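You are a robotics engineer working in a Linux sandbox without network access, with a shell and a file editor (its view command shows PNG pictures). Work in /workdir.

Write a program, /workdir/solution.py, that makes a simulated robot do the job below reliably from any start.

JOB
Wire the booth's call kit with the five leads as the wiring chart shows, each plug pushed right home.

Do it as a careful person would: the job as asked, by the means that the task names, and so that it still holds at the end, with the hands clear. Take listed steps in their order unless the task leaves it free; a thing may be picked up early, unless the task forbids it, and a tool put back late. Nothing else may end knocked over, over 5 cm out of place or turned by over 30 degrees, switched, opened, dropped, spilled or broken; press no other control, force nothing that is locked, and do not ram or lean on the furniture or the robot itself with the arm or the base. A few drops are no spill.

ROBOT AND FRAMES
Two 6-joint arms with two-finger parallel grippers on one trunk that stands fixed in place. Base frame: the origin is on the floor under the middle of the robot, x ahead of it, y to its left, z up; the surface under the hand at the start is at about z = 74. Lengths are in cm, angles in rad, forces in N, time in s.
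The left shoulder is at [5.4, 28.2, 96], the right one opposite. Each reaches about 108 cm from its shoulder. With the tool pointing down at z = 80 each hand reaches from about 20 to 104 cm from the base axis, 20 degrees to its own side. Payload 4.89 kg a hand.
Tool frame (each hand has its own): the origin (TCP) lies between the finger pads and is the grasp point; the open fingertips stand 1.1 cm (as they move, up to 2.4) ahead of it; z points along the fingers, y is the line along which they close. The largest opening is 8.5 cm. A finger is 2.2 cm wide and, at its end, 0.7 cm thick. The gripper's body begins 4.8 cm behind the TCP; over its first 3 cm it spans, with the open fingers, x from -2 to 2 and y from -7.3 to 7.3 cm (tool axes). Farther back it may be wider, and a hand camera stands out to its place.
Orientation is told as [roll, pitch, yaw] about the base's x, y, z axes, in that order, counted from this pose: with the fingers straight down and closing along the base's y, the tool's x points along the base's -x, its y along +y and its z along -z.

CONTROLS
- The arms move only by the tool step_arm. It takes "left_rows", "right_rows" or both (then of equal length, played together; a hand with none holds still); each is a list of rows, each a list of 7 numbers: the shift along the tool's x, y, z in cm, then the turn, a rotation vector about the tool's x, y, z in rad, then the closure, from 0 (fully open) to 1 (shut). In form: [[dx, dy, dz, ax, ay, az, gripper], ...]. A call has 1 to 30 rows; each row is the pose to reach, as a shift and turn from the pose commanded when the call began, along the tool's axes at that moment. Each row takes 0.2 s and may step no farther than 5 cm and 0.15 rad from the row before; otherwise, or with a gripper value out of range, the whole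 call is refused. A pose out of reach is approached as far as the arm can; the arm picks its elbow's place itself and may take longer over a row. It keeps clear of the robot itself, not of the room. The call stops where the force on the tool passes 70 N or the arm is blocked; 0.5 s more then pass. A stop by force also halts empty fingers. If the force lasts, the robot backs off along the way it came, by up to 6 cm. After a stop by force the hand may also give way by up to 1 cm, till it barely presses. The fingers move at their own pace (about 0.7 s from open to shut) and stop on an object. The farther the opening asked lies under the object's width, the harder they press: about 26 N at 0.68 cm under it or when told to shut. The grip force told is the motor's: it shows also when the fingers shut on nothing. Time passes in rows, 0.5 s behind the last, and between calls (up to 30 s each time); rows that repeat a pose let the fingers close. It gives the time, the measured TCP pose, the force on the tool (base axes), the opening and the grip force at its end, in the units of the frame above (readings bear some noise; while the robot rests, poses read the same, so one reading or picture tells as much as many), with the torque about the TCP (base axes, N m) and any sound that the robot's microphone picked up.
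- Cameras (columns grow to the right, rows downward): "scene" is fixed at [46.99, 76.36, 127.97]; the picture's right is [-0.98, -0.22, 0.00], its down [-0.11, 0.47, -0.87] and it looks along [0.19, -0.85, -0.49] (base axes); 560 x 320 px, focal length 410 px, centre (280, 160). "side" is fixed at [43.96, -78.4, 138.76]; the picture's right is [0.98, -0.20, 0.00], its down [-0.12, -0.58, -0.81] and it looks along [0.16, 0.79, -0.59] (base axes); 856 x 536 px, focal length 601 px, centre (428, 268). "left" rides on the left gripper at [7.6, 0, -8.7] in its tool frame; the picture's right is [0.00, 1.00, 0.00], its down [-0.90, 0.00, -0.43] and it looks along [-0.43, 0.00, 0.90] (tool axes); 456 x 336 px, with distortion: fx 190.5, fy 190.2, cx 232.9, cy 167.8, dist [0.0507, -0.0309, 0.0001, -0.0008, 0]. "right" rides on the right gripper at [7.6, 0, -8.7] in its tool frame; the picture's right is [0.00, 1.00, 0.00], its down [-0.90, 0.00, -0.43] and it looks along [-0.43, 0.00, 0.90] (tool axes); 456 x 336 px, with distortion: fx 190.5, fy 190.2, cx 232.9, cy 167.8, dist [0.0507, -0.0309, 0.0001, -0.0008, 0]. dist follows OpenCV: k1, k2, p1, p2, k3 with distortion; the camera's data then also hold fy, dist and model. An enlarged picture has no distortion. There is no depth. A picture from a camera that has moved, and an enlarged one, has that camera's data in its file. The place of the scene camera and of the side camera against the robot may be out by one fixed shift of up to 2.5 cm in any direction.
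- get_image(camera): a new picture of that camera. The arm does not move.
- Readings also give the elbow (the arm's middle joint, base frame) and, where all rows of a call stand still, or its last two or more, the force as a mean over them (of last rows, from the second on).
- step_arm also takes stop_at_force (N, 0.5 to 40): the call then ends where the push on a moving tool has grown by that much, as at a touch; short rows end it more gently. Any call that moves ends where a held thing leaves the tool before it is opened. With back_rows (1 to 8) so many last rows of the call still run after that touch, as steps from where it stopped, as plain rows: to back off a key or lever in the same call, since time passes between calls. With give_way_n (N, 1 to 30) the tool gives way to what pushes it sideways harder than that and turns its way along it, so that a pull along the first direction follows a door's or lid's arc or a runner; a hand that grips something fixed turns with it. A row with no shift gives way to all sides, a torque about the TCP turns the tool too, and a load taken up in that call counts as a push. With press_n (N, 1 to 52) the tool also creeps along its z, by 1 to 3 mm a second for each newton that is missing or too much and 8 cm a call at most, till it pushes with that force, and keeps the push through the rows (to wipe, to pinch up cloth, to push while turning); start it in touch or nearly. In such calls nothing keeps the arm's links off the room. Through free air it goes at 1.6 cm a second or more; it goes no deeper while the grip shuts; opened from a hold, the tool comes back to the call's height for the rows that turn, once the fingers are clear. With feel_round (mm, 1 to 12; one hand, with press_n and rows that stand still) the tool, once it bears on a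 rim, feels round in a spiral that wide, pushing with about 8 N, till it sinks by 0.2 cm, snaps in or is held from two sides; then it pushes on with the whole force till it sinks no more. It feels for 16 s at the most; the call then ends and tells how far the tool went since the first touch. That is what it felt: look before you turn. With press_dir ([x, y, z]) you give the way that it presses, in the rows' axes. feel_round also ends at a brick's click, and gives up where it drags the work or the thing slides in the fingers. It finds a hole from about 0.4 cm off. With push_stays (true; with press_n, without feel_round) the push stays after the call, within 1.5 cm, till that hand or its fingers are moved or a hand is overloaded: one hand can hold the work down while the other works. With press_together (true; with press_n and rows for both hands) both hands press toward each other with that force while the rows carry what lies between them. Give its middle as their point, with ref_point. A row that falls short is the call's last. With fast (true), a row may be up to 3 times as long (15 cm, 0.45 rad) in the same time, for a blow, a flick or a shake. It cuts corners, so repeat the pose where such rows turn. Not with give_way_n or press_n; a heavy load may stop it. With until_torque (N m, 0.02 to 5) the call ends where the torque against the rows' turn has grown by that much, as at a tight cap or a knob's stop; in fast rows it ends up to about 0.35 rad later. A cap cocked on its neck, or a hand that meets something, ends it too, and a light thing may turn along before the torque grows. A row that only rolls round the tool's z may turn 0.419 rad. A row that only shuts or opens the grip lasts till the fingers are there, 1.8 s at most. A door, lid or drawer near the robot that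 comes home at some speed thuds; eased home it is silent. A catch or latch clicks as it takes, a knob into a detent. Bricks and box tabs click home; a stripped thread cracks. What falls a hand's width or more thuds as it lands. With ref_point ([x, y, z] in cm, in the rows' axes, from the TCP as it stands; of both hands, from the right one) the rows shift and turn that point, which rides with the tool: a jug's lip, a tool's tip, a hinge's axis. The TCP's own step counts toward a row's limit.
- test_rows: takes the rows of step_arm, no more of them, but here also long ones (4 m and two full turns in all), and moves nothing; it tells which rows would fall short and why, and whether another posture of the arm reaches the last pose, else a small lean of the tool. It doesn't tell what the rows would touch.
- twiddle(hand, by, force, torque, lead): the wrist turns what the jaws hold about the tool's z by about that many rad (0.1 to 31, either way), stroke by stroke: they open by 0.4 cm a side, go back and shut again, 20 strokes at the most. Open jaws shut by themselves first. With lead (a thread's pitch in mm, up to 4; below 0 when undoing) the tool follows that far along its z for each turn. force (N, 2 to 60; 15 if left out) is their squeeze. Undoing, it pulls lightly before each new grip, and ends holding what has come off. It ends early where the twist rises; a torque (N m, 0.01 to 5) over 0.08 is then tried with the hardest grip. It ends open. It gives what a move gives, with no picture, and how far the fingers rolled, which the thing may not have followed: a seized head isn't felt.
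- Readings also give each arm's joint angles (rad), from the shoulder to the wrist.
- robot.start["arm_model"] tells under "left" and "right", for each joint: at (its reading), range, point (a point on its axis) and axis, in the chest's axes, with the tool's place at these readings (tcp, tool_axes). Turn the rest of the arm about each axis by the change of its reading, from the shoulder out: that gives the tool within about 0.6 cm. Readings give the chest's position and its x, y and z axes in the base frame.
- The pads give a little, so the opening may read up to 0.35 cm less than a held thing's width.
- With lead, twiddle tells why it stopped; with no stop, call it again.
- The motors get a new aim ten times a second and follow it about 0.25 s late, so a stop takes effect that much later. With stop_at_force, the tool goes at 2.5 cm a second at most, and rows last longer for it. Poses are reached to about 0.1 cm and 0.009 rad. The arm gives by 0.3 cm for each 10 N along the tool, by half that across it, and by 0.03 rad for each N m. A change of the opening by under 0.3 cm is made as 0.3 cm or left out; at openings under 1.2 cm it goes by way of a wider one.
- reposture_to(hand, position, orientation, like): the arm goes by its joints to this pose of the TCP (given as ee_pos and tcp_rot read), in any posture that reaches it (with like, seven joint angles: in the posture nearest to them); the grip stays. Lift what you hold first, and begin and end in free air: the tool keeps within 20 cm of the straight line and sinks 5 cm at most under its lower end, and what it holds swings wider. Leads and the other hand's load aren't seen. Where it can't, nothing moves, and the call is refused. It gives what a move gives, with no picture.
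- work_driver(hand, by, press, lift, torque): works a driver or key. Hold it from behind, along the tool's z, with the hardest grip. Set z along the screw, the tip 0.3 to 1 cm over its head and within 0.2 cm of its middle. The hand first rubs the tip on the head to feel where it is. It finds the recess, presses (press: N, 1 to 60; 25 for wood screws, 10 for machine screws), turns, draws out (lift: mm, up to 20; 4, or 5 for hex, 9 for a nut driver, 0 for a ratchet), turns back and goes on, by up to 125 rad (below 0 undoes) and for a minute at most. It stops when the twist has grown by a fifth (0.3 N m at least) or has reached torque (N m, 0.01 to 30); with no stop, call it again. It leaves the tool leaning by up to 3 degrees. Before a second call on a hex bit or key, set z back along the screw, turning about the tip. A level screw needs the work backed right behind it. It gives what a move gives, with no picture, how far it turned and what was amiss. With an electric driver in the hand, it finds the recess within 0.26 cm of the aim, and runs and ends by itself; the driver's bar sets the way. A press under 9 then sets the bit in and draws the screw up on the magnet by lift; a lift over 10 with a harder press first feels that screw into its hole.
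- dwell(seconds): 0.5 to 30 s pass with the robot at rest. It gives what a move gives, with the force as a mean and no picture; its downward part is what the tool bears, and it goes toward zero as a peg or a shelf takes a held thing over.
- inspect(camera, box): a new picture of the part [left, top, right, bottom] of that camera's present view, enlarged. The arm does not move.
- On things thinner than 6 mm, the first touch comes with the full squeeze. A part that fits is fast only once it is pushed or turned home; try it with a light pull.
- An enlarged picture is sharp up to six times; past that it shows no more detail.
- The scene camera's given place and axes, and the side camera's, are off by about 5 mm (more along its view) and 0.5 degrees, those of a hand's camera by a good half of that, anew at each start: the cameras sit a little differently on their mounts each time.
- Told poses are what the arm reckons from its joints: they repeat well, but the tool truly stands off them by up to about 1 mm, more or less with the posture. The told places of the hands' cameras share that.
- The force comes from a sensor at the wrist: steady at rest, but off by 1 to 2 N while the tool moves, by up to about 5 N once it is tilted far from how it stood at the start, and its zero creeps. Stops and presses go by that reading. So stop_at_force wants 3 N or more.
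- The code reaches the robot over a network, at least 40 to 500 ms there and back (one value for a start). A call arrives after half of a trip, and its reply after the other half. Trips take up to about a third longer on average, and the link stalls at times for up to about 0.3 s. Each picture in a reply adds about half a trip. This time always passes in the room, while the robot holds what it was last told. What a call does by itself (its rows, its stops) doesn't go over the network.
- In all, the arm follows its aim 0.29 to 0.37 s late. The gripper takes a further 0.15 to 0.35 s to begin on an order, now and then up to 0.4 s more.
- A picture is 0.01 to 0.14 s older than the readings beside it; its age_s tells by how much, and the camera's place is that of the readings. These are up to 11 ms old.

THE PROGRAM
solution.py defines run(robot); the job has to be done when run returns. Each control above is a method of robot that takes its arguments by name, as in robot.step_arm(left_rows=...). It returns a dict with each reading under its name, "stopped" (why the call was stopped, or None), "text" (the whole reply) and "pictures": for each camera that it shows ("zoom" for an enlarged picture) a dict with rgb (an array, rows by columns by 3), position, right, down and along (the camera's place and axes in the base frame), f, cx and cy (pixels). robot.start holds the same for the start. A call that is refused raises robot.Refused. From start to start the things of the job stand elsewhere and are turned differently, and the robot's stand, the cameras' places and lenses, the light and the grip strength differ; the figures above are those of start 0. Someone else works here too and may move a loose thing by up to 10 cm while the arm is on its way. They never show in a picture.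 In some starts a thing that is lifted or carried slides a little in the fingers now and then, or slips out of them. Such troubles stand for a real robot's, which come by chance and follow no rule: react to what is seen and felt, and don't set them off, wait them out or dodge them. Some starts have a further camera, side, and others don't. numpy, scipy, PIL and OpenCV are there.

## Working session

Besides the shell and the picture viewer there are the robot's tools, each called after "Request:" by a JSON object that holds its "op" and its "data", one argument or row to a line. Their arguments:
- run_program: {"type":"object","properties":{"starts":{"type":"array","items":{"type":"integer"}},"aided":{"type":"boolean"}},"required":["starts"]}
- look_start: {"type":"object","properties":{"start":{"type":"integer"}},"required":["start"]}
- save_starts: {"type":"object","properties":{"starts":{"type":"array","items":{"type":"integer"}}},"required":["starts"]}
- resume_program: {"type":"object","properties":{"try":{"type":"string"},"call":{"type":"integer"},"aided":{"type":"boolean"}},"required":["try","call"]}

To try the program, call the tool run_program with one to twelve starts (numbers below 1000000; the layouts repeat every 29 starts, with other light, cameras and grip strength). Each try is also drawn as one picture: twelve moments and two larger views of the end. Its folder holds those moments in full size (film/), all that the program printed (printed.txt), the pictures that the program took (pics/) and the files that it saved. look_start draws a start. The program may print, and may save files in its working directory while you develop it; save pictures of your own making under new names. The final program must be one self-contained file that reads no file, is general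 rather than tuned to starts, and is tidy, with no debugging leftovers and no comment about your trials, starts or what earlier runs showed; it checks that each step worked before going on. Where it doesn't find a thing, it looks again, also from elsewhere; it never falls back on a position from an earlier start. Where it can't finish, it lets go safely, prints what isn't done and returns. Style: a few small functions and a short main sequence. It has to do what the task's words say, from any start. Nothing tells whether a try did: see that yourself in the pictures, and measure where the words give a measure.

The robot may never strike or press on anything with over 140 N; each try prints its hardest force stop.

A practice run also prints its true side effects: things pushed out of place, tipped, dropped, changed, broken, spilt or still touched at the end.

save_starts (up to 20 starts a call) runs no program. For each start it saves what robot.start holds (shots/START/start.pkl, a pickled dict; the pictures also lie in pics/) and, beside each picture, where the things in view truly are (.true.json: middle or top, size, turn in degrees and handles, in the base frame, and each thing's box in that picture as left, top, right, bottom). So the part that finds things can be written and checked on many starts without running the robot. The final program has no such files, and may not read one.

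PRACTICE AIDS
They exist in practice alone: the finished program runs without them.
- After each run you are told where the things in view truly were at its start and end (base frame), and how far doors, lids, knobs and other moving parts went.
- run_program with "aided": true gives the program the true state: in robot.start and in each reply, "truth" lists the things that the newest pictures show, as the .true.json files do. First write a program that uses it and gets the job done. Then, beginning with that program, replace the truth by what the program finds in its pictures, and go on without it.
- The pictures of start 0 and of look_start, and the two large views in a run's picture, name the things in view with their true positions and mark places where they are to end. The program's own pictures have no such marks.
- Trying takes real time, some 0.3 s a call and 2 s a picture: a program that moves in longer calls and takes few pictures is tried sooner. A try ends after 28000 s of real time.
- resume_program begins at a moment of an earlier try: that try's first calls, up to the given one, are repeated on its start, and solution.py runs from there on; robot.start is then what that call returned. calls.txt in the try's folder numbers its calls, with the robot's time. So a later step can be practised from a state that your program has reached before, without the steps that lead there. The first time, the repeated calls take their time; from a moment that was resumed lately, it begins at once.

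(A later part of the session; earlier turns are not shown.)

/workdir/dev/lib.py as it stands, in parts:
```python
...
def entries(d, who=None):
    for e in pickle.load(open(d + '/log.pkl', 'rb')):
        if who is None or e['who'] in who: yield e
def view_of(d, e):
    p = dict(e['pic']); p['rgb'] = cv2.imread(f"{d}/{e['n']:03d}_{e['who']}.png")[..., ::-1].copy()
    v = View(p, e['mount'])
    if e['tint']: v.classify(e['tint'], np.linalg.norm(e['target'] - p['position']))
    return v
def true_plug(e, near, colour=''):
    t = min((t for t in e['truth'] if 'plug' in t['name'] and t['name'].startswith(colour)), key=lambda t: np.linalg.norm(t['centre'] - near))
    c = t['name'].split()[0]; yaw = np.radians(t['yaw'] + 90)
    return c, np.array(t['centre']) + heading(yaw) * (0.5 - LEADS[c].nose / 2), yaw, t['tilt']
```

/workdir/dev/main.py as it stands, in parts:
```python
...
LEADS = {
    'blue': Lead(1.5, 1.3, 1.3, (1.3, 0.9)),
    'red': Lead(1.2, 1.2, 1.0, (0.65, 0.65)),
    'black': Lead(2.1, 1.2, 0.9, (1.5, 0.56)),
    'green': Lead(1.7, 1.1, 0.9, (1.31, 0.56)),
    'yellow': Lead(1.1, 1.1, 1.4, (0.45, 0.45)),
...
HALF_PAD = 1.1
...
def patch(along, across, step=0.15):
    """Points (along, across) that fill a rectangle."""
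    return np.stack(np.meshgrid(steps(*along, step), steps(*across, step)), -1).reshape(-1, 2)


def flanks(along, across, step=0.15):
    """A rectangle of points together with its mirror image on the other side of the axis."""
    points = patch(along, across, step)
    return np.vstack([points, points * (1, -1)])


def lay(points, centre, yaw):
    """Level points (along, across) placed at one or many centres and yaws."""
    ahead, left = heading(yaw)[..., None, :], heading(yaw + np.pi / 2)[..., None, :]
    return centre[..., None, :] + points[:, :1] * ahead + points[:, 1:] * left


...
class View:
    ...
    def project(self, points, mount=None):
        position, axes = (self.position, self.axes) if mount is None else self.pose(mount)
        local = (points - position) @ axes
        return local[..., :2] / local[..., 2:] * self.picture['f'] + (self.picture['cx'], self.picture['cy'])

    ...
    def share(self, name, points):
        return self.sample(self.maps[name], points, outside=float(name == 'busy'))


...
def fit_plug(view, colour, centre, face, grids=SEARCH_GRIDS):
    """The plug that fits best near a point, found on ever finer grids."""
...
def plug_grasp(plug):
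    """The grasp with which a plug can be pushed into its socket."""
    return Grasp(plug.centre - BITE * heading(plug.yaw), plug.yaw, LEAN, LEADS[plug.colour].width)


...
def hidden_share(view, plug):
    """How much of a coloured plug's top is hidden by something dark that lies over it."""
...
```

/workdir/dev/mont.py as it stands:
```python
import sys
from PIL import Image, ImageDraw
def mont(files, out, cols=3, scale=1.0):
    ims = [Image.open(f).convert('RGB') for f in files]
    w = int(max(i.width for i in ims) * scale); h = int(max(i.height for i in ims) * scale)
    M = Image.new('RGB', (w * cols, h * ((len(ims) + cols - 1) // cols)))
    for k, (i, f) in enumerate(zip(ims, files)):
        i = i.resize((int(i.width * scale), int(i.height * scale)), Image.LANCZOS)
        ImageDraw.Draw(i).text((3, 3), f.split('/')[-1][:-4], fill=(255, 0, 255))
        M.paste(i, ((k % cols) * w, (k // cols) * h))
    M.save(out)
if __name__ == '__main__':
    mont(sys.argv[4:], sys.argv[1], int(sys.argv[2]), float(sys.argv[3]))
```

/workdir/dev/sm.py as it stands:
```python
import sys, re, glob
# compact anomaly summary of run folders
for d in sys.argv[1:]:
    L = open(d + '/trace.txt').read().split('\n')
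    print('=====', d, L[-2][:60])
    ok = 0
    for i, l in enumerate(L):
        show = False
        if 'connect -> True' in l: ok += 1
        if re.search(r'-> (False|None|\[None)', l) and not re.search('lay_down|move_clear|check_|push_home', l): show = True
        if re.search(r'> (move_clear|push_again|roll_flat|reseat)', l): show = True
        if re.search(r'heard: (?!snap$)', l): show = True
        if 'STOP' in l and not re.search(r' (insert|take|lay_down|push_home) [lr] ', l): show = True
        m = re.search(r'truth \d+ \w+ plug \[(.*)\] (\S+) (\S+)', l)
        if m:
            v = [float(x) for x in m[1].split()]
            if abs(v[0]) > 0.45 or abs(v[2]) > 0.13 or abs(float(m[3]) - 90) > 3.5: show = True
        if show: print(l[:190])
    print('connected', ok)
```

```bash
cd /workdir; sed -n 420,900p dev/main.py; cat dev/wrap.py
```

```text
            blob[np.linalg.norm(points - centre, axis=-1) < 1.8] = 0
    return distinct(plug for plug in plugs if plug.score > 0.5 and ys[0] < plug.centre[1] < ys[1]
                    and not any(np.all(abs(plug.centre - other) < (3.0, 1.2, 1.0)) for other in plugged))


def same_plug(plug, other):
    return plug.colour == other.colour and np.linalg.norm(plug.centre - other.centre) < 2.0


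def distinct(plugs):
    kept = []
    for plug in sorted(plugs, key=lambda plug: -plug.score):
        if not any(same_plug(plug, other) for other in kept):
            kept.append(plug)
    return kept


def overview(hands, sockets, attempt, mirages):
    """The loose plugs, but for those that a close look didn't bear out; later attempts look from other places."""
    wanted = Counter(s.colour for s in sockets if not s.done)
    middle = (sockets[0].y + sockets[-1].y) / 2
    back, aside, height = ((20, 24, 45), (14, 32, 34), (20, 14, 36), (28, 24, 46))[attempt % 4]
    plugs = []
    for hand, other in (hands, hands[::-1]):
        y = middle + hand.sign * aside
        make_room(hand, other, y)
        target = np.array([hand.face - 0.75 * back, y, hand.table])
        hand.top_view = hand.look_down(hand.face - back, y, height, target, 1.8)
        xs = hand.face - back - 11, hand.face
        ys = max(y - 30, sockets[-1].y - 7), min(y + 30, sockets[0].y + 12)
        for colour in wanted:
            plugs += find_plugs(hand.top_view, colour, hand, sockets, xs, ys)
    plugs = [plug for plug in distinct(plugs) if not any(same_plug(plug, other) for other in mirages)]
    return [plug for colour, count in wanted.items() for plug in [p for p in plugs if p.colour == colour][:count]]


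def close_look(hand, plug, sockets):
    """The plug seen again from above it, or None, and that picture."""
    x, y, _ = plug.centre
    view = hand.look_down(x - 2, y, 30, plug.centre - 3 * heading(plug.yaw), 2.3)
    seen = find_plugs(view, plug.colour, hand, sockets, (x - 4, x + 4), (y - 4, y + 4))
    return min(seen, key=lambda other: np.linalg.norm(other.centre - plug.centre), default=None), view


def plug_in_socket(hand, socket):
    """The plug that sticks in the socket, or None; seen from aside, one on the table below doesn't count."""
    centre = socket.place[hand.side] - BODY / 2 * X
    view = hand.look_down(hand.face, socket.y + 9 * hand.sign, 30, centre, 3)
    plug = fit_plug(view, socket.colour, centre - 0.3 * X, hand.face - 0.1, [((0.6, 0.05), (0.15, 0.05), (0.12, 0.04))])
    return plug if plug.score > 0.5 else None


# ---------------------------------------------------------------- grasps

def plug_grasp(plug):
    """The grasp with which a plug can be pushed into its socket."""
    return Grasp(plug.centre - BITE * heading(plug.yaw), plug.yaw, LEAN, LEADS[plug.colour].width)


def grasp_pose(grasp, level):
    """The tool's pose with the fingertips down at this level, either side of the grasp's point."""
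    axes = attitude(grasp.yaw, grasp.lean)
    tip = np.array([*grasp.point[:2], level + HALF_PAD * np.sin(grasp.lean)])
    return tip - FINGERTIP * axes[:, 2], axes


def hidden_share(view, plug):
    """How much of a coloured plug's top is hidden by something dark that lies over it."""
    half = LEADS[plug.colour].width / 2 - 0.25
    top = lay(patch((0.2 - BODY / 2, BODY / 2 - 0.2), (-half, half), 0.1), plug.centre, plug.yaw)
    grey = view.sample(view.light.mean(2), top)
    hidden = (1 - view.share(plug.colour, top)) * (grey < np.percentile(grey, 80) - 0.3)
    return 0.0 if plug.colour == 'black' else hidden.mean()


def intrusion(hand, grasp, sockets):
    """How far the gripper would reach into the kit, or into the room that plugged-in plugs need."""
    position, axes = grasp_pose(grasp, hand.table)
    hull = position + HULL @ axes.T
    kit = hull[:, 0] - hand.face + np.where(hull[:, 2] < hand.table + 11.5, 0.2, -2.0)
    gaps = [np.hypot(max(0, hand.face - 5 - grasp.point[0]), s.y - grasp.point[1]) for s in sockets if s.done]
    return max(*kit, *(3.2 + grasp.width / 2 - gap for gap in gaps))


def hindrance(view, grasp, plug, hand, sockets):
    """Above 1 where the gripper has no room; else it grows with other things at the fingers and with failed tries."""
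    if (depth := intrusion(hand, grasp, sockets)) > 0:
        return 1 + depth
    half, length = grasp.width / 2, (-HALF_PAD - 0.15, HALF_PAD + 0.15)
    beside = view.share('busy', lay(flanks(length, (half + 0.3, half + 1.35), 0.1), grasp.point, grasp.yaw))
    between = lay(patch((-1.5, 1.6), (-half - 0.3, half + 0.3), 0.1), grasp.point, grasp.yaw)
    foreign = ['surely black' if name == 'black' else name for name in LEADS if name != plug.colour]
    crossed = sum(view.share(name, between).mean() for name in foreign)
    if grasp.width > CABLE:
        crossed += hidden_share(view, plug)
    tries = sum(np.linalg.norm(other.point - grasp.point) < 1.2 for other in hand.notes.grasps)
    return min(beside.mean() + 0.5 * crossed + 0.05 * tries, 1.0)


def trace_cable(view, plug):
    """Points and forward headings along the plug's cable, a centimetre apart."""
    point, yaw = plug.centre - (BODY / 2 + 1) * heading(plug.yaw), plug.yaw
    point[2] -= 0.2
    turns = steps(-0.4, 0.4, 0.04)
    core, sides = patch((-2.0, -0.2), (-0.1, 0.1), 0.1), flanks((-2.0, -0.2), (0.3, 0.4), 0.1)
    for _ in range(10):
        fit = [view.share(plug.colour, lay(part, point, yaw + turns)).mean(-1) for part in (core, sides)]
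        best = np.argmax(fit[0] - 0.5 * fit[1] - 0.2 * abs(turns))
        if fit[0][best] < 0.3:
            return
        yaw = yaw + turns[best]
        point = point - heading(yaw)
        yield point, wrap(yaw)


def spare_grasps(view, plug):
    """Other places, on the body and along the cable, by which a plug can be moved."""
    for back in (0.3, 1.2, 2.0):
        yield Grasp(plug.centre - back * heading(plug.yaw), plug.yaw, 0.0, LEADS[plug.colour].width)
    for point, yaw in list(trace_cable(view, plug))[1:]:
        yield Grasp(point, yaw, 0.0, CABLE)


def take(hand, grasp, level):
    """Come down over the grasp and shut; tell whether the fingers got down to the level and hold something."""
    hand.notes.grasps.append(grasp)
    position, axes = grasp_pose(grasp, level)
    if not hand.fly(position + 7 * Z, axes, opening=grasp.width + 0.9):
        return False
    hand.fly(position + 4.5 * Z)
    hand.go(position + 1.2 * Z, step=0.5, guard=5)
    if not hand.stopped:
        hand.go(position + (0.1 if grasp.lean else 0.02) * Z, step=0.2, guard=3.5)
    if hand.position[2] > position[2] + (0.3 if grasp.lean else 0.55):
        return False
    hand.go(opening=0.0)
    return hand.holding


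def let_go(hand):
    """Open a little and rise clear of the table and the kit."""
    if hand.opening == 0:
        hand.go(opening=max(hand.width, 1.0) + 0.8)
    hand.go(hand.position + (-0.3, 0, 3), step=1.0)
    hand.fly([min(hand.position[0], hand.face - 5), hand.position[1], max(hand.position[2], hand.table + 20)], opening=4.0)


def free_spot(hands, colour, near):
    """Where, close to `near`, a plug can be laid down with room for the fingers."""
    face, table = hands[0].face, hands[0].table
    spots = sheet((table + 0.3) * Z, X, Y, steps(face - 22, face - 12, 1), steps(-9, 9, 1) + near[1]).reshape(-1, 3)
    room = lay(patch((-3.5, 3.5), (-2.6, 2.6), 0.25), spots, np.zeros(len(spots)))
    clutter = np.min([hand.top_view.share('busy', room) - 0.7 * hand.top_view.share(colour, room) for hand in hands], 0)
    return spots[np.argmin(clutter.mean(-1) + 0.002 * np.linalg.norm(spots - near, axis=1))]


def lay_down(hand, grasp):
    """Bring what the hand holds over the grasp's place and set it on the table."""
    position, axes = grasp_pose(grasp, hand.table)
    hand.go(position + (1, 0, 6), axes, step=0.8, guard=6)
    hand.go([hand.position[0] - 1, hand.position[1], position[2] + 0.2], step=0.5, guard=4)


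def move_clear(hand, plug, view, spot, sockets, attempt):
    """Draw a plug back from under what crosses it and lay it down at the spot; later attempts grip elsewhere."""
    options = []
    for grasp in spare_grasps(view, plug):
        turned = grasp if abs(grasp.yaw) < 2.0 else grasp._replace(yaw=wrap(grasp.yaw + np.pi))
        reach = np.linalg.norm(grasp.point - plug.centre)
        cost = hindrance(view, turned, plug, hand, sockets) + 0.004 * abs(reach - 3 * (attempt % 4))
        options.append((cost, reach, grasp, turned))
    cost, reach, grasp, turned = min(options, key=lambda option: option[0])
    if cost > 1 or not take(hand, turned, hand.table):
        return
    gripped = hand.position
    hand.go(gripped - (reach + 3) * heading(grasp.yaw) + 1.5 * Z, step=0.5, guard=6)
    if np.linalg.norm(hand.position - gripped) > 2:
        hand.go(hand.position + 4.5 * Z, step=0.5, guard=6)
        yaw = np.clip(turned.yaw - grasp.yaw, -1.6, 1.6)
        point = spot - reach * heading(yaw - turned.yaw + grasp.yaw)
        point[0] = max(point[0], hand.face - SLACK)
        lay_down(hand, turned._replace(point=point, yaw=yaw))


# ---------------------------------------------------------------- plugging in

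def midline(hand, point):
    """How far to the left of a point between the fingers the camera sees the fingers' plane of symmetry."""
    view = hand.photo(point, 4)
    points = sheet(point, -hand.axes[:, 0], hand.axes[:, 1], steps(-2, 1, 0.05), steps(-2.5, 2.5, 0.02))
    edges = np.clip(np.diff(view.sample(view.light.mean(2), points)), -0.05, 0.05)
    mirror = sum(np.convolve(row, -row, 'same') for row in edges)
    return (mirror[85:166].argmax() - 40) * 0.01


def push_home(hand, home, mouth):
    """Push the held plug at the socket ever harder, rocking it if it jams; tell whether it snapped in."""
    sounds, rest = hand.notes.sounds, hand.force[0]
    sounds['snap'] = 0
    hand.go([home[0] - 0.2, *hand.aim[1:]], step=0.12, guard=8)
    line, push = np.array([home[0], *hand.aim[1:]]), hand.aim[0] - home[0] + 0.15
    rocks, rock = iter((0.05, -0.05, 0.1, -0.1)), 0.0
    while not sounds['snap'] and hand.holding and hand.position[0] < home[0] + 0.6:
        if rest - hand.force[0] < 19 and push < 1.5:
            push += 0.2
        elif hand.position[0] < home[0] - 0.55 or (rock := next(rocks, None)) is None:
            break
        axes = attitude(0, LEAN + rock)
        hand.go(mouth + axes @ attitude(0, LEAN).T @ (line - mouth) + push * X, axes, step=0.2)
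        if hand.stopped:
            break
    hand.go([hand.position[0] - 0.05, *hand.aim[1:]], step=0.3)
    return sounds['snap'] > 0


def draw_back(hand, distance):
    hand.go(hand.position - distance * X, attitude(0, LEAN), step=0.3, guard=25)


def insert(hand, home, mouth, nose):
    """Offer the plug to the socket, then a little beside it, until it snaps in."""
    axes, ready = attitude(0, LEAN), home - (nose + 0.8) * X
    if not hand.go(ready, axes, step=0.5, guard=8) and hand.stopped:
        return False
    for left, up in ((0, 0), (0, 0.2), (0, -0.2), (0.18, 0), (-0.18, 0), (0, 0.4), (0, -0.4)):
        hand.fly(ready + (0, left, up), axes, step=0.6)
        if push_home(hand, home, mouth):
            return True
        draw_back(hand, hand.position[0] - ready[0])
        if hand.stopped or not hand.holding:
            break
    return False


def connect(hand, plug, socket, spot):
    """Pick a plug up and push it home in the socket, or else lay it down at the spot."""
    lead, axes, mouth = LEADS[plug.colour], attitude(0, LEAN), socket.place[hand.side]
    if not take(hand, plug_grasp(plug), hand.table) or abs(hand.width - lead.width) > 0.17:
        return False
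    seat = hand.axes.T @ (plug.centre - hand.position) * (1, 0, 1)
    home = mouth - BODY / 2 * X - axes @ seat
    hand.go([min(hand.position[0], hand.face - 6), hand.position[1], home[2] + 2.5], step=0.5, guard=6)
    if hand.holding and hand.go(home + (-lead.nose - 5, 0, 2.5), axes, step=0.8, guard=6):
        home[1] -= midline(hand, hand.position + hand.axes @ seat)
        if insert(hand, home, mouth, lead.nose):
            return True
        draw_back(hand, 2.0)
    if hand.holding:
        lay_down(hand, plug_grasp(plug._replace(centre=spot, yaw=0.0)))
    return False


def push_again(hand, plug, socket, spot):
    """Take a plug that sticks in its socket unlatched and push it home, or else lay it down at the spot."""
    lead, mouth = LEADS[plug.colour], socket.place[hand.side]
    plug = plug._replace(centre=np.array([plug.centre[0], *mouth[1:]]), yaw=0.0)
    if not take(hand, plug_grasp(plug), mouth[2] - lead.height / 2):
        return False
    if push_home(hand, hand.position + (mouth[0] - BODY / 2 - plug.centre[0]) * X, mouth):
        return True
    draw_back(hand, 3.0)
    lay_down(hand, plug_grasp(plug._replace(centre=spot)))
    return False


# ---------------------------------------------------------------- the job

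def socket_for(plug, plugs, sockets):
    """The left plug of a lead goes to its left socket, so that the cable isn't twisted."""
    free = [s for s in sockets if s.colour == plug.colour and not s.done]
    mates = [other for other in plugs if other.colour == plug.colour and other is not plug]
    if mates:
        return free[0] if plug.centre[1] > mates[0].centre[1] else free[-1]
    return min(free, key=lambda s: abs(s.y - plug.centre[1]))


def hand_for(hands, socket, point):
    """The hand that reaches both the point and the socket best; the other one makes room for it."""
    def spare(hand):
        if hand.side not in socket.place:
            return -np.inf
        return min(hand.spare_reach(place, attitude(0, LEAN)) for place in (point, socket.middle))
    hand, other = sorted(hands, key=spare, reverse=True)
    make_room(hand, other, point[1], socket.y)
    return hand


def check_sockets(hands, sockets):
    """Look at these sockets, note which are empty and finish what sticks in one unlatched."""
    for socket in sockets:
        hand = hand_for(hands, socket, socket.middle)
        plug = plug_in_socket(hand, socket)
        if plug is None:
            socket.done = False
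        elif not socket.done or plug.centre[0] < hand.face - BODY / 2 - 0.35:
            socket.done = push_again(hand, plug, socket, free_spot(hands, socket.colour, socket.middle - 12 * X))
            let_go(hand)


def choose(hands, sockets, plugs, setbacks):
    """The plug to deal with next, its socket, and whether it only has to be moved out of the way."""
    def in_the_way(plug):
        socket = socket_for(plug, plugs, sockets)
        return [other for other in plugs if other is not plug
                and abs(other.centre[1] - socket.y) < 4.5 and other.centre[0] > socket.middle[0] - 10]

    def cost(plug):
        hemmed = 0.04 < min(hindrance(hand.top_view, plug_grasp(plug), plug, hand, sockets) for hand in hands) <= 1
        return 30 * bool(in_the_way(plug)) + 15 * hemmed + 8 * setbacks[plug.colour] - plug.centre[0]

    plug = min(plugs, key=cost)
    blockers = [other for other in in_the_way(plug) if setbacks[other.colour] < 3]
    plug = blockers[0] if blockers else plug
    return plug, socket_for(plug, plugs, sockets), bool(blockers)


def work_on(hands, sockets, plug, socket, blocking, attempt):
    """Plug a plug in, or first move it into the open; tell whether it was there at all."""
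    hand = hand_for(hands, socket, plug.centre)
    plug, view = close_look(hand, plug, sockets)
    if plug is None:
        return False
    tolerance = 0.03 * (min(attempt, 15) if attempt % 2 else 1)
    hemmed = hindrance(view, plug_grasp(plug), plug, hand, sockets) > tolerance
    if hemmed or blocking or abs(plug.yaw) > 1.9:
        near = plug.centre - 3 * heading(plug.yaw)
        near[1] = np.clip(near[1], socket.y - 6, socket.y + 6)
        move_clear(hand, plug, view, free_spot(hands, plug.colour, near), sockets, attempt)
        let_go(hand)
    else:
        socket.done = connect(hand, plug, socket, free_spot(hands, plug.colour, socket.middle - 12 * X))
        let_go(hand)
        check_sockets(hands, [socket])
    return True


def wire(hands, sockets, notes):
    """Deal with one loose plug after another; look at all sockets after a pop, when in doubt and at the end."""
    setbacks, mirages, misses = Counter(), [], 0
    for _ in range(ROUNDS):
        plugs = overview(hands, sockets, misses, mirages)
        if plugs:
            plug, socket, blocking = choose(hands, sockets, plugs, setbacks)
            if work_on(hands, sockets, plug, socket, blocking, setbacks[plug.colour]):
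                mirages, misses = [], 0
            else:
                mirages.append(plug)
            setbacks[plug.colour] += 1
            if socket.done:
                setbacks[plug.colour] = 0
                notes.grasps.clear()
        else:
            misses += 1
        if notes.sounds.pop('pop', 0) or misses == 2 or all(s.done for s in sockets):
            check_sockets(hands, sockets)
        if all(s.done for s in sockets) or misses > 4:
            return


def put_away(hand):
    """Set down whatever the hand still holds, and rise."""
    if hand.holding:
        draw_back(hand, 3.0)
        hand.go([*hand.position[:2], hand.table + FINGERTIP], step=0.5, guard=4)
        let_go(hand)


def run(robot):
    notes = Notes(Counter(), [])
    hands = left, right = Hand(robot, 'left', notes), Hand(robot, 'right', notes)
    sockets = [Socket(*entry) for entry in CHART]
    try:
        switch = find_kit(left, right)
        for hand, other, y in ((left, right, switch[1]), (right, left, switch[1] - 48)):
            survey(hand, other, sockets, switch)
            learn_table_tint(hand, y)
        wire(hands, sockets, notes)
    except (GiveUp, robot.Refused) as reason:
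        print('Stopped:', reason)
        for hand in hands:
            put_away(hand)
    missing = [f'{s.colour} plug in {s.name}' for s in sockets if not s.done]
    print('Not done: ' + '; '.join(missing) if missing else 'All ten plugs are home.')


# ======== development logging
import pickle as _pk, time as _time, inspect as _insp
np.set_printoptions(precision=2, suppress=True, linewidth=200)
_LOG, _N, _T0, _CALLS = [], [0], [0.0], [0]
_FILE = open('trace.txt', 'w')
def _p(*a):
    print(f'[{_CALLS[0]} {_T0[0]:.0f}s]', *a, file=_FILE, flush=True)
def _short(v):
    if isinstance(v, Plug): return f'{v.colour}({v.centre[0]:.2f},{v.centre[1]:.2f},{np.degrees(v.yaw):.0f};{v.score:.2f})'
    if isinstance(v, Grasp): return f'G({v.point[0]:.1f},{v.point[1]:.1f},{np.degrees(v.yaw):.0f},l{v.lean},w{v.width})'
    if isinstance(v, Hand): return v.side
    if isinstance(v, Socket): return v.name
    if isinstance(v, View): return f'#{getattr(v, "n", "")}'
    if isinstance(v, (float, np.floating)): return f'{v:.3f}'
    if isinstance(v, (list, tuple)):
        return '' if len(v) == 10 and isinstance(v[0], Socket) else '[' + ' '.join(map(_short, v)) + ']'
    return str(v)
def _trace(name, args=True):
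    if name not in globals(): return
    f = globals()[name]
    def g(*a, **k):
        if args == 2: _p('>', name, *map(_short, a))
        r = f(*a, **k)
        if name == 'hindrance' and _insp.stack()[1].function in ('overview', 'move_clear', '<listcomp>', '<genexpr>'): return r
        _p(name, *(map(_short, a) if args == 1 else ()), '->', _short(r))
        return r
    globals()[name] = g
for _n in ('overview', 'find_kit', 'choose'): _trace(_n, 0)
for _n in ('close_look', 'hindrance', 'midline', 'plug_in_socket', 'take', 'push_home', 'insert'): _trace(_n, 1)
for _n in ('connect', 'move_clear', 'lay_down', 'push_again', 'roll_flat'): _trace(_n, 2)
_photo = Hand.photo
def _ph(self, target, zoom):
    v = _photo(self, target, zoom)
    st = [s.function for s in _insp.stack()[1:5]]
    who = next(s for s in st if s not in ('look_down', 'g', '<genexpr>'))
    v.n = _N[0]; _N[0] += 1
    cv2.imwrite(f'{v.n:03d}_{who}.png', v.picture['rgb'][..., ::-1])
    _LOG.append(dict(n=v.n, who=who, side=self.side, pic={k: x for k, x in v.picture.items() if k != 'rgb'}, mount=self.mount.copy(), tint=self.table_tint, face=self.face, table=self.table, target=np.array(target), tcp=self.position, axes=self.axes, width=self.width, truth=_TRUTH[0], call=_CALLS[0]))
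    if who == 'midline' and _TRUTH[0]:
        t = min((t for t in _TRUTH[0] if 'plug' in t['name']), key=lambda t: np.linalg.norm(t['centre'] - target))
        _p('   truth', v.n, t['name'], np.array(t['centre']) - target + (0.5 - LEADS[t['name'].split()[0]].nose / 2) * X, t['yaw'] + 90, t['tilt'], t['foot_top_z'])
    if len(_LOG) % 10 == 0: _pk.dump(_LOG, open('log.pkl', 'wb'))
    return v
Hand.photo = _ph
_TRUTH = [None]
class _Proxy:
    def __init__(s, r): s._r = r; s.start = r.start; s.Refused = r.Refused
    def __getattr__(s, name):
        def call(**k):
            r = getattr(s._r, name)(**k)
            _CALLS[0] += 1; _T0[0] = r.get('time_s', _T0[0]); _TRUTH[0] = r.get('truth')
            extra = [l[:110] for l in r['text'].split('\n') if not l.startswith(('left', 'right', 'chest', 'time', 'truth', 'stops so far')) and 'times; it has' not in l and 'by as much as was asked' not in l]
            if name == 'step_arm':
                side = 'left' if 'left_rows' in k else 'right'
                who = [s.function for s in _insp.stack()[2:5] if s.function not in ('fly', 'g')][0]
                if extra or r['stopped'] or who in ('push_home', 'insert'):
                    _p('     ', who, side[0], r[side + '_ee_pos'], r[side + '_tcp_rot'], 'F', r[side + '_ft_force'], 'w', r[side + '_grip_width'], r[side + '_grip_force'], 'STOP' if r['stopped'] else '', *extra)
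            elif any('heard' in l for l in extra): _p('     ', name, *extra)
            return r
        return call
_survey = survey
def survey(hand, other, sockets, switch):
    _survey(hand, other, sockets, switch)
    _p('survey', hand.side, hand.mount[:3], np.degrees(hand.mount[3:]), f'face {hand.face:.2f} table {hand.table:.2f}', np.array([s.place[hand.side][1] - s.offset for s in sockets if hand.side in s.place]))
_run = run
def run(robot):
    t = _time.time()
    try:
        _run(_Proxy(robot))
    finally:
        _pk.dump(_LOG, open('log.pkl', 'wb'))
        _p('real time', round(_time.time() - t))
```

```bash
cd /workdir; ls runs | tail -15; cat dev/lib.py; cat dev/tr.sh; cat dev/ed.py; ls runs/015_start109 | head -20; wc -l runs/015_start109/trace.txt runs/015_start109/calls.txt
```

```text
014_start93
014_start95
014_start99
015_start100
015_start101
015_start103
015_start105
015_start109
015_start110
015_start113
015_start115
015_start121
015_start124
015_start92
015_start97
import sys, glob, time, pickle; sys.path.insert(0, 'dev')
from main import *
from types import SimpleNamespace as NS
np.set_printoptions(precision=2, suppress=True, linewidth=200)
def entries(d, who=None):
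    for e in pickle.load(open(d + '/log.pkl', 'rb')):
        if who is None or e['who'] in who: yield e
def view_of(d, e):
    p = dict(e['pic']); p['rgb'] = cv2.imread(f"{d}/{e['n']:03d}_{e['who']}.png")[..., ::-1].copy()
    v = View(p, e['mount'])
    if e['tint']: v.classify(e['tint'], np.linalg.norm(e['target'] - p['position']))
    return v
def true_plug(e, near, colour=''):
    t = min((t for t in e['truth'] if 'plug' in t['name'] and t['name'].startswith(colour)), key=lambda t: np.linalg.norm(t['centre'] - near))
    c = t['name'].split()[0]; yaw = np.radians(t['yaw'] + 90)
    return c, np.array(t['centre']) + heading(yaw) * (0.5 - LEADS[c].nose / 2), yaw, t['tilt']
#!/bin/bash
# tr.sh run from to [width]
awk -F'[][ ]' -v a=$2 -v b=$3 '$2>=a && $2<=b' runs/$1/trace.txt | cut -c1-${4:-170}
class Ed:
    def __init__(s, path='dev/main.py'): s.path = path; s.s = open(path).read()
    def sub(s, a, b, new):
        i = s.s.index(a); j = s.s.index(b, i) if b else len(s.s)
        s.s = s.s[:i] + new + s.s[j:]
    def rep(s, a, b):
        assert s.s.count(a) == 1, (a, s.s.count(a))
        s.s = s.s.replace(a, b)
    def save(s): open(s.path, 'w').write(s.s)
000_find_kit.png
001_sight.png
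002_sight.png
003_sight.png
004_sight.png
005_sight.png
006_sight.png
007_sight.png
008_sight.png
009_sight.png
010_sight.png
011_sight.png
012_learn_table_tint.png
013_sight.png
014_sight.png
015_sight.png
016_sight.png
017_sight.png
018_sight.png
019_sight.png
  1961 runs/015_start109/trace.txt
  2609 runs/015_start109/calls.txt
  4570 total
```

```bash
cd /workdir; grep -v "^\[[0-9]* [0-9]*s\]       \(push_home\|insert\)" runs/015_start109/trace.txt | grep -v plug_in_socket | cut -c1-200 | sed -n 55,150p
```

```text
[183 269s] midline right [ 73.61 -48.07  80.56] -> -0.090
[190 282s] push_home right [ 79.21 -47.96  80.23] [ 81.53 -48.05  78.02] -> True
[190 282s] insert right [ 79.21 -47.96  80.23] [ 81.53 -48.05  78.02] 1.400 -> True
[190 282s] connect -> True
[199 292s] overview -> [red(65.65,22.24,23;0.92) red(69.31,13.42,22;0.88) green(64.28,-27.85,-16;0.89) green(66.98,-18.62,-16;0.82) yellow(69.94,-36.09,15;0.90)]
[199 292s] choose -> [yellow(69.94,-36.09,15;0.90) SPEAKER: MIC False]
[201 295s] close_look right yellow(69.94,-36.09,15;0.90)  -> [yellow(69.97,-36.05,16;0.96) #54]
[201 295s] hindrance #54 G(69.7,-36.1,16,l0.2,w1.1) yellow(69.97,-36.05,16;0.96) right  -> 0.000
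[201 295s] > connect right yellow(69.97,-36.05,16;0.96) SPEAKER: MIC [ 69.54 -41.04  74.33]
[206 303s] take right G(69.7,-36.1,16,l0.2,w1.1) 74.020 -> True
[209 309s]    truth 55 yellow plug [0.16 0.   0.02] 0.0 90 [79.9, 81.1]
[209 309s] midline right [ 73.64 -38.    80.48] -> -0.100
[216 321s] push_home right [ 79.34 -37.94  80.13] [ 81.53 -38.04  78.02] -> True
[216 321s] insert right [ 79.34 -37.94  80.13] [ 81.53 -38.04  78.02] 1.400 -> True
[216 321s] connect -> True
[225 331s] overview -> [red(65.60,22.26,23;0.91) red(69.28,13.41,22;0.87) green(64.29,-27.84,-16;0.90) green(67.01,-18.63,-16;0.83)]
[225 331s] choose -> [red(69.28,13.41,22;0.87) HUB: POWER False]
[227 334s] close_look left red(69.28,13.41,22;0.87)  -> [red(69.34,13.42,22;0.95) #59]
[227 334s] hindrance #59 G(69.1,13.3,22,l0.2,w1.2) red(69.34,13.42,22;0.95) left  -> 0.000
[227 334s] > connect left red(69.34,13.42,22;0.95) HUB: POWER [69.54  0.41 74.33]
[232 342s] take left G(69.1,13.3,22,l0.2,w1.2) 74.029 -> True
[235 351s]    truth 60 red plug [-0.19 -0.05 -0.  ] 0.0 90 [79.9, 81.1]
[235 351s] midline left [74.09  2.45 80.5 ] -> -0.020
[244 364s] push_home left [79.27  2.46 80.03] [81.54  2.44 78.03] -> True
[244 364s] insert left [79.27  2.46 80.03] [81.54  2.44 78.03] 1.000 -> True
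[244 364s] connect -> True
[253 374s] overview -> [red(65.96,22.06,49;0.91) green(64.30,-27.86,-16;0.89) green(67.03,-18.65,-16;0.85)]
[253 374s] choose -> [green(67.03,-18.65,-16;0.85) HUB: USB False]
[256 378s] close_look right green(67.03,-18.65,-16;0.85)  -> [green(67.12,-18.63,-16;0.75) #64]
[256 378s] hindrance #64 G(66.8,-18.6,-16,l0.2,w1.7) green(67.12,-18.63,-16;0.75) right  -> 0.068
[256 378s] > move_clear right green(67.12,-18.63,-16;0.75) #64 [ 67.54 -14.42  74.33]  0
[260 385s]       take r [59.94, -16.35, 76.46] [0.0, 0.0, -0.356] F [-1.1, -0.6, 0.1] w 1.27 0.0 STOP
[261 387s] take right G(60.0,-16.3,-20,l0.0,w0.4) 74.020 -> True
[263 395s] > lay_down right G(60.0,-14.4,0,l0.0,w0.4)
[265 403s] lay_down -> None
[265 403s] move_clear -> None
[272 412s] overview -> [red(65.93,22.08,50;0.90) green(63.42,-14.40,-5;0.89) green(64.25,-27.81,-18;0.89)]
[272 412s] choose -> [red(65.93,22.08,50;0.90) SUPPLY: OUT False]
[274 414s] close_look left red(65.93,22.08,50;0.90)  -> [red(65.99,22.09,49;0.95) #67]
[274 414s] hindrance #67 G(65.8,21.9,49,l0.2,w1.2) red(65.99,22.09,49;0.95) left  -> 0.000
[274 414s] > connect left red(65.99,22.09,49;0.95) SUPPLY: OUT [69.54 27.01 74.33]
[279 423s] take left G(65.8,21.9,49,l0.2,w1.2) 74.029 -> True
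[282 431s]    truth 68 red plug [-0.02 -0.   -0.05] 0.0 89 [79.9, 81.2]
[282 431s] midline left [74.02 26.   80.55] -> -0.030
[290 444s] push_home left [79.28 26.04 80.15] [81.54 26.01 78.03] -> True
[290 444s] insert left [79.28 26.04 80.15] [81.54 26.01 78.03] 1.000 -> True
[290 444s] connect -> True
[299 453s] overview -> [green(63.42,-14.39,-5;0.90) green(64.25,-27.81,-18;0.89)]
[299 453s] choose -> [green(64.25,-27.81,-18;0.89) SPEAKER: USB False]
[301 456s] close_look right green(64.25,-27.81,-18;0.89)  -> [green(64.33,-27.80,-18;0.98) #72]
[301 456s] hindrance #72 G(64.0,-27.7,-18,l0.2,w1.7) green(64.33,-27.80,-18;0.98) right  -> 0.001
[301 456s] > connect right green(64.33,-27.80,-18;0.98) SPEAKER: USB [ 69.54 -33.05  74.33]
[306 464s] take right G(64.0,-27.7,-18,l0.2,w1.7) 74.020 -> True
[309 472s]    truth 73 green plug [-0.02  0.    0.  ] 0.0 90 [79.9, 81.0]
[309 472s] midline right [ 74.17 -33.    80.5 ] -> -0.120
[317 485s] push_home right [ 79.25 -32.93  80.09] [ 81.53 -33.05  78.02] -> True
[317 485s] insert right [ 79.25 -32.93  80.09] [ 81.53 -33.05  78.02] 0.900 -> True
[317 485s] connect -> True
[326 494s] overview -> [green(63.46,-14.39,-3;0.88)]
[326 494s] choose -> [green(63.46,-14.39,-3;0.88) HUB: USB False]
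[329 498s] close_look right green(63.46,-14.39,-3;0.88)  -> [green(63.42,-14.72,9;0.97) #77]
[329 498s] hindrance #77 G(63.1,-14.8,9,l0.2,w1.7) green(63.42,-14.72,9;0.97) right  -> 0.042
[329 498s] > move_clear right green(63.42,-14.72,9;0.97) #77 [ 62.54 -18.2   74.33]  0
[334 507s] take right G(61.4,-15.0,9,l0.0,w1.7) 74.020 -> True
[336 513s] > lay_down right G(60.5,-18.2,0,l0.0,w1.7)
[338 519s] lay_down -> None
[338 519s] move_clear -> None
[345 527s] overview -> [green(62.01,-17.33,55;0.91)]
[345 527s] choose -> [green(62.01,-17.33,55;0.91) HUB: USB False]
[348 531s] close_look right green(62.01,-17.33,55;0.91)  -> [green(62.11,-17.50,61;0.99) #80]
[348 531s] hindrance #80 G(62.0,-17.8,61,l0.2,w1.7) green(62.11,-17.50,61;0.99) right  -> 0.030
[348 531s] > move_clear right green(62.11,-17.50,61;0.99) #80 [ 59.54 -12.42  74.33]  1
[352 539s]       take r [59.82, -21.32, 76.45] [0.0, 0.0, 0.871] F [-0.6, -0.4, 0.6] w 1.32 0.1 STOP
[353 541s] take right G(59.8,-21.3,50,l0.0,w0.4) 74.020 -> True
[355 547s] > lay_down right G(55.5,-12.4,0,l0.0,w0.4)
[357 557s] lay_down -> None
[357 557s] move_clear -> None
[365 566s] overview -> [green(56.55,-11.00,43;0.80)]
[365 566s] choose -> [green(56.55,-11.00,43;0.80) HUB: USB False]
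[368 570s] close_look right green(56.55,-11.00,43;0.80)  -> [green(56.64,-11.23,58;0.99) #83]
[368 570s] hindrance #83 G(56.5,-11.5,58,l0.2,w1.7) green(56.64,-11.23,58;0.99) right  -> 0.024
[368 570s] > connect right green(56.64,-11.23,58;0.99) HUB: USB [ 69.54 -11.42  74.33]
[373 580s] take right G(56.5,-11.5,58,l0.2,w1.7) 74.020 -> True
[376 591s]    truth 84 green plug [ 0.18 -0.02  0.65] 1.0 64 [79.6, 82.7]
[376 591s] midline right [ 74.17 -11.48  80.55] -> -0.090
[383 603s] push_home right [ 79.26 -11.36  80.16] [ 81.53 -11.45  78.02] -> False
[390 613s] push_home right [ 79.26 -11.36  80.16] [ 81.53 -11.45  78.02] -> False
[396 622s] push_home right [ 79.26 -11.36  80.16] [ 81.53 -11.45  78.02] -> False
[403 632s] push_home right [ 79.26 -11.36  80.16] [ 81.53 -11.45  78.02] -> False
[410 642s] push_home right [ 79.26 -11.36  80.16] [ 81.53 -11.45  78.02] -> False
[417 652s] push_home right [ 79.26 -11.36  80.16] [ 81.53 -11.45  78.02] -> False
[424 662s] push_home right [ 79.26 -11.36  80.16] [ 81.53 -11.45  78.02] -> False
[425 664s] insert right [ 79.26 -11.36  80.16] [ 81.53 -11.45  78.02] 0.900 -> False
[426 666s] > lay_down right G(69.2,-11.4,0,l0.2,w1.7)
[428 672s] lay_down -> None
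[428 672s] connect -> False
```

```bash
cd /workdir; R=runs/015_start109; python dev/mont.py v/m.png 3 1.2 $R/064_close_look.png $R/077_close_look.png $R/080_close_look.png $R/083_close_look.png $R/084_midline.png $R/073_midline.png
```

```text
(no output)
```

View /workdir/v/m.png

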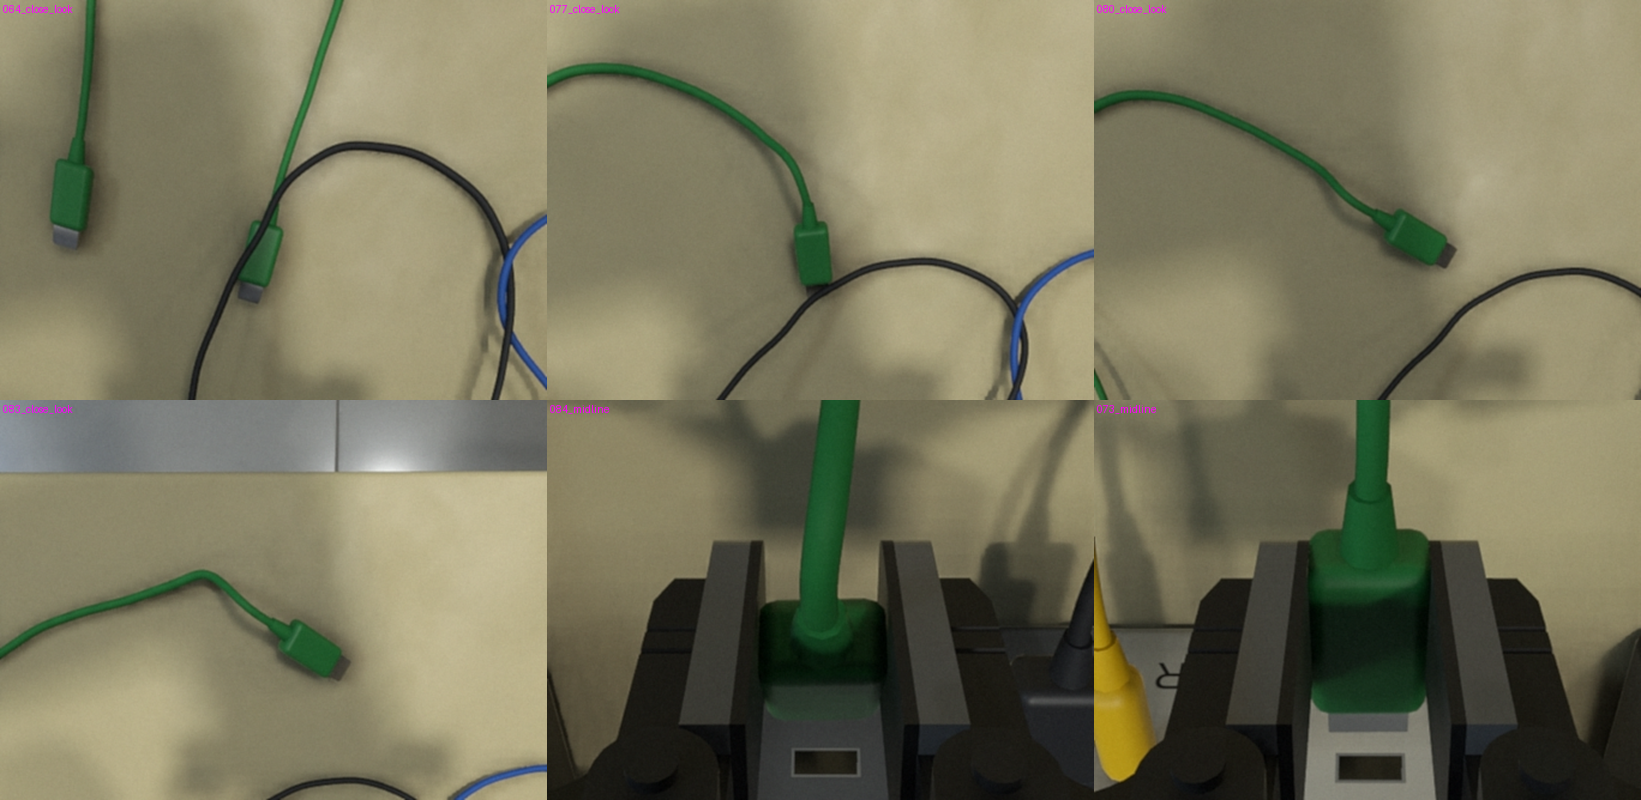

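```bash
cd /workdir; cat > dev/t30.py <<'E'
from lib import *
d=sys.argv[1]; ns=list(map(int,sys.argv[2:]))
ims=[]
for e in entries(d):
    if e['n'] in ns:
        v=view_of(d,e)
        c,cen,yaw,tilt=true_plug(e,e['target'])
        p=fit_plug(v,c,np.array([cen[0],cen[1],e['table']+LEADS[c].height/2]),e['face'])
        g=plug_grasp(p)
        half, length = g.width / 2, (-HALF_PAD - 0.15, HALF_PAD + 0.15)
        b=lay(flanks(length, (half + 0.3, half + 1.35), 0.1), g.point, g.yaw)
        between = lay(patch((-1.5, 1.6), (-half - 0.3, half + 0.3), 0.1), g.point, g.yaw)
        print(e['n'],c,tilt,'beside',v.share('busy',b).mean(),{n:round(float(v.share('surely black' if n=='black' else n,between).mean()),3) for n in LEADS},'hidden',hidden_share(v,p))
        u=v.project(p.centre).astype(int)
        im=v.picture['rgb'][...,::-1].copy(); m=np.dstack([v.maps['busy'],v.maps['surely black'],v.maps['black']])*255
        m=m.astype(np.uint8).copy()
        for q in v.project(b)[::7]: cv2.circle(m,tuple(q.astype(int)),0,(0,255,255))
        cr=lambda a: cv2.resize(cv2.getRectSubPix(a,(130,130),tuple(map(float,u))),None,fx=3,fy=3)
        ims.append(np.vstack([cr(im),cr(m)]))
cv2.imwrite('v/m.png',np.hstack(ims))
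E
python dev/t30.py runs/015_start109 64 77 80 83
```

```text
64 green 90 beside 0.0 {'blue': 0.0, 'red': 0.0, 'black': 0.006, 'green': 0.52, 'yellow': 0.0} hidden 0.13131045
77 green 65 beside 0.0 {'blue': 0.084, 'red': 0.0, 'black': 0.0, 'green': 0.657, 'yellow': 0.0} hidden 0.0
80 green 65 beside 0.0 {'blue': 0.061, 'red': 0.0, 'black': 0.0, 'green': 0.656, 'yellow': 0.0} hidden 0.0
83 green 64 beside 0.0 {'blue': 0.049, 'red': 0.0, 'black': 0.0, 'green': 0.657, 'yellow': 0.0} hidden 0.0
```

View /workdir/v/m.png

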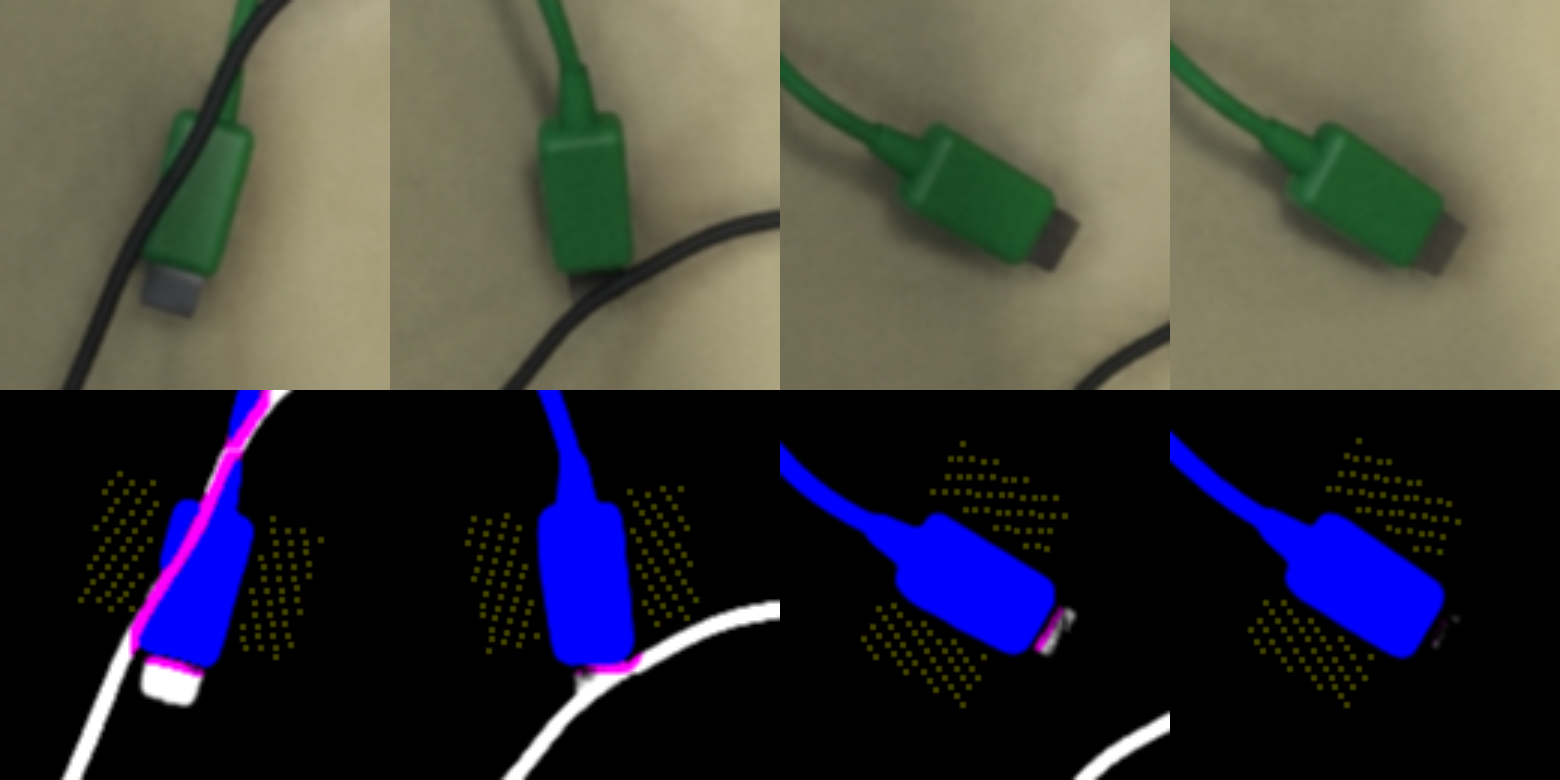

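```bash
cd /workdir; python dev/sm.py runs/015_start110 runs/015_start113 | grep -v plug_in_socket | cut -c1-190 | head -90
```

```text
===== runs/015_start110 [591 873s] real time 1347
[63 67s] > move_clear left black(78.80,10.89,-33;0.91) #27 [69.49 11.54 74.29]  0
[322 474s] > move_clear right yellow(71.69,-13.48,-48;0.96) #75 [ 66.49 -15.1   74.29]  0
[328 484s]       move_clear r [68.15, -9.62, 76.7] [-0.002, -0.007, -0.792] F [2.0, -0.6, -0.3] w 0.32 27.9 STOP
[337 494s] > move_clear right yellow(71.79,-12.38,-44;0.96) #78 [ 66.49 -14.1   74.29]  1
[343 504s]       move_clear r [69.89, -10.6, 77.0] [0.002, 0.0, -0.763] F [3.0, -0.1, 0.4] w 0.56 26.1 STOP
[352 514s] > move_clear right yellow(72.51,-13.17,-46;0.96) #81 [ 67.49 -15.1   74.29]  2
[358 524s]       move_clear r [69.02, -9.48, 76.79] [0.0, -0.001, -0.763] F [2.0, 0.0, 0.6] w 0.36 28.1 STOP
[367 533s] > move_clear right yellow(72.39,-12.82,-46;0.96) #84 [ 67.49 -15.1   74.29]  3
[373 544s]       move_clear r [68.0, -8.31, 76.86] [0.003, -0.007, -0.729] F [2.0, -1.4, 0.3] w 0.44 27.8 STOP
[382 553s] > move_clear right yellow(72.32,-12.28,-46;0.96) #87 [ 67.49 -14.1   74.29]  4
[388 566s]       move_clear r [64.08, -3.63, 77.97] [-0.004, 0.007, -0.799] F [0.2, -0.8, -1.2] w 0.32 27.7  heard: pop
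[395 582s]       look_down l [79.13, 54.95, 95.37] [-0.003, -0.002, -0.004] F [-0.5, 0.4, 0.5] w 4.0 0.3  heard: thud
[430 620s]    truth 101 yellow plug [-0.13  0.02  0.06] 0.0 86 [79.8, 81.3]
[459 659s] > move_clear right green(63.12,-14.47,168;0.97) #105 [ 67.49 -11.09  74.29]  0
[477 689s] > move_clear right green(66.95,-9.86,130;0.76) #108 [ 63.49 -13.16  74.29]  1
[495 721s] > move_clear right green(61.96,-14.14,160;0.73) #111 [ 63.49 -10.19  74.29]  2
[501 735s]       move_clear r [78.85, -12.98, 77.98] [0.0, 0.0, 0.243] F [-1.4, -0.5, -0.7] w 0.28 27.8 STOP
[513 753s] > move_clear right green(72.26,-9.62,180;0.66) #114 [65.49 -9.63 74.29]  3
[531 786s] > move_clear right green(72.52,-12.63,27;0.89) #117 [67.49 -9.01 74.29]  4
connected 11
===== runs/015_start113 [488 823s] real time 1096
[64 86s] > move_clear right black(80.01,-1.51,12;0.88) #28 [69.52  0.85 74.3 ]  0
[272 470s]    truth 67 black plug [-0.58  0.01  0.22] 0.0 82 [79.8, 81.6]
[321 554s] > move_clear left green(63.87,6.35,7;0.94) #76 [60.52  9.99 74.3 ]  0
[390 670s] > move_clear right green(80.78,-17.42,-18;0.85) #94 [ 69.52 -18.49  74.3 ]  0
[396 682s]       move_clear r [75.31, -15.71, 76.53] [-0.004, -0.004, -0.268] F [0.1, 1.3, 1.4] w 0.31 29.5 STOP heard: pop, thud
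[428 723s] > move_clear right green(79.29,-17.87,-24;0.98) #107 [ 69.52 -18.63  74.3 ]  1
connected 11
```

```bash
cd /workdir; A=runs/015_start110; B=runs/015_start113; ls $A | sed -n 70,95p | tr '\n' ' '; ls $B | sed -n 88,100p | tr '\n' ' '; python dev/mont.py v/m.png 3 1.2 $A/074_overview.png $A/075_close_look.png $A/087_close_look.png $B/093_*.png $B/094_*.png $B/096_*.png
```

```text
069_overview.png 070_close_look.png 071_midline.png 072_plug_in_socket.png 073_overview.png 074_overview.png 075_close_look.png 076_overview.png 077_overview.png 078_close_look.png 079_overview.png 080_overview.png 081_close_look.png 082_overview.png 083_overview.png 084_close_look.png 085_overview.png 086_overview.png 087_close_look.png 088_plug_in_socket.png 089_plug_in_socket.png 090_plug_in_socket.png 091_plug_in_socket.png 092_plug_in_socket.png 093_plug_in_socket.png 094_plug_in_socket.png 087_plug_in_socket.png 088_plug_in_socket.png 089_plug_in_socket.png 090_plug_in_socket.png 091_plug_in_socket.png 092_overview.png 093_overview.png 094_close_look.png 095_plug_in_socket.png 096_plug_in_socket.png 097_plug_in_socket.png 098_plug_in_socket.png 099_plug_in_socket.png 
```

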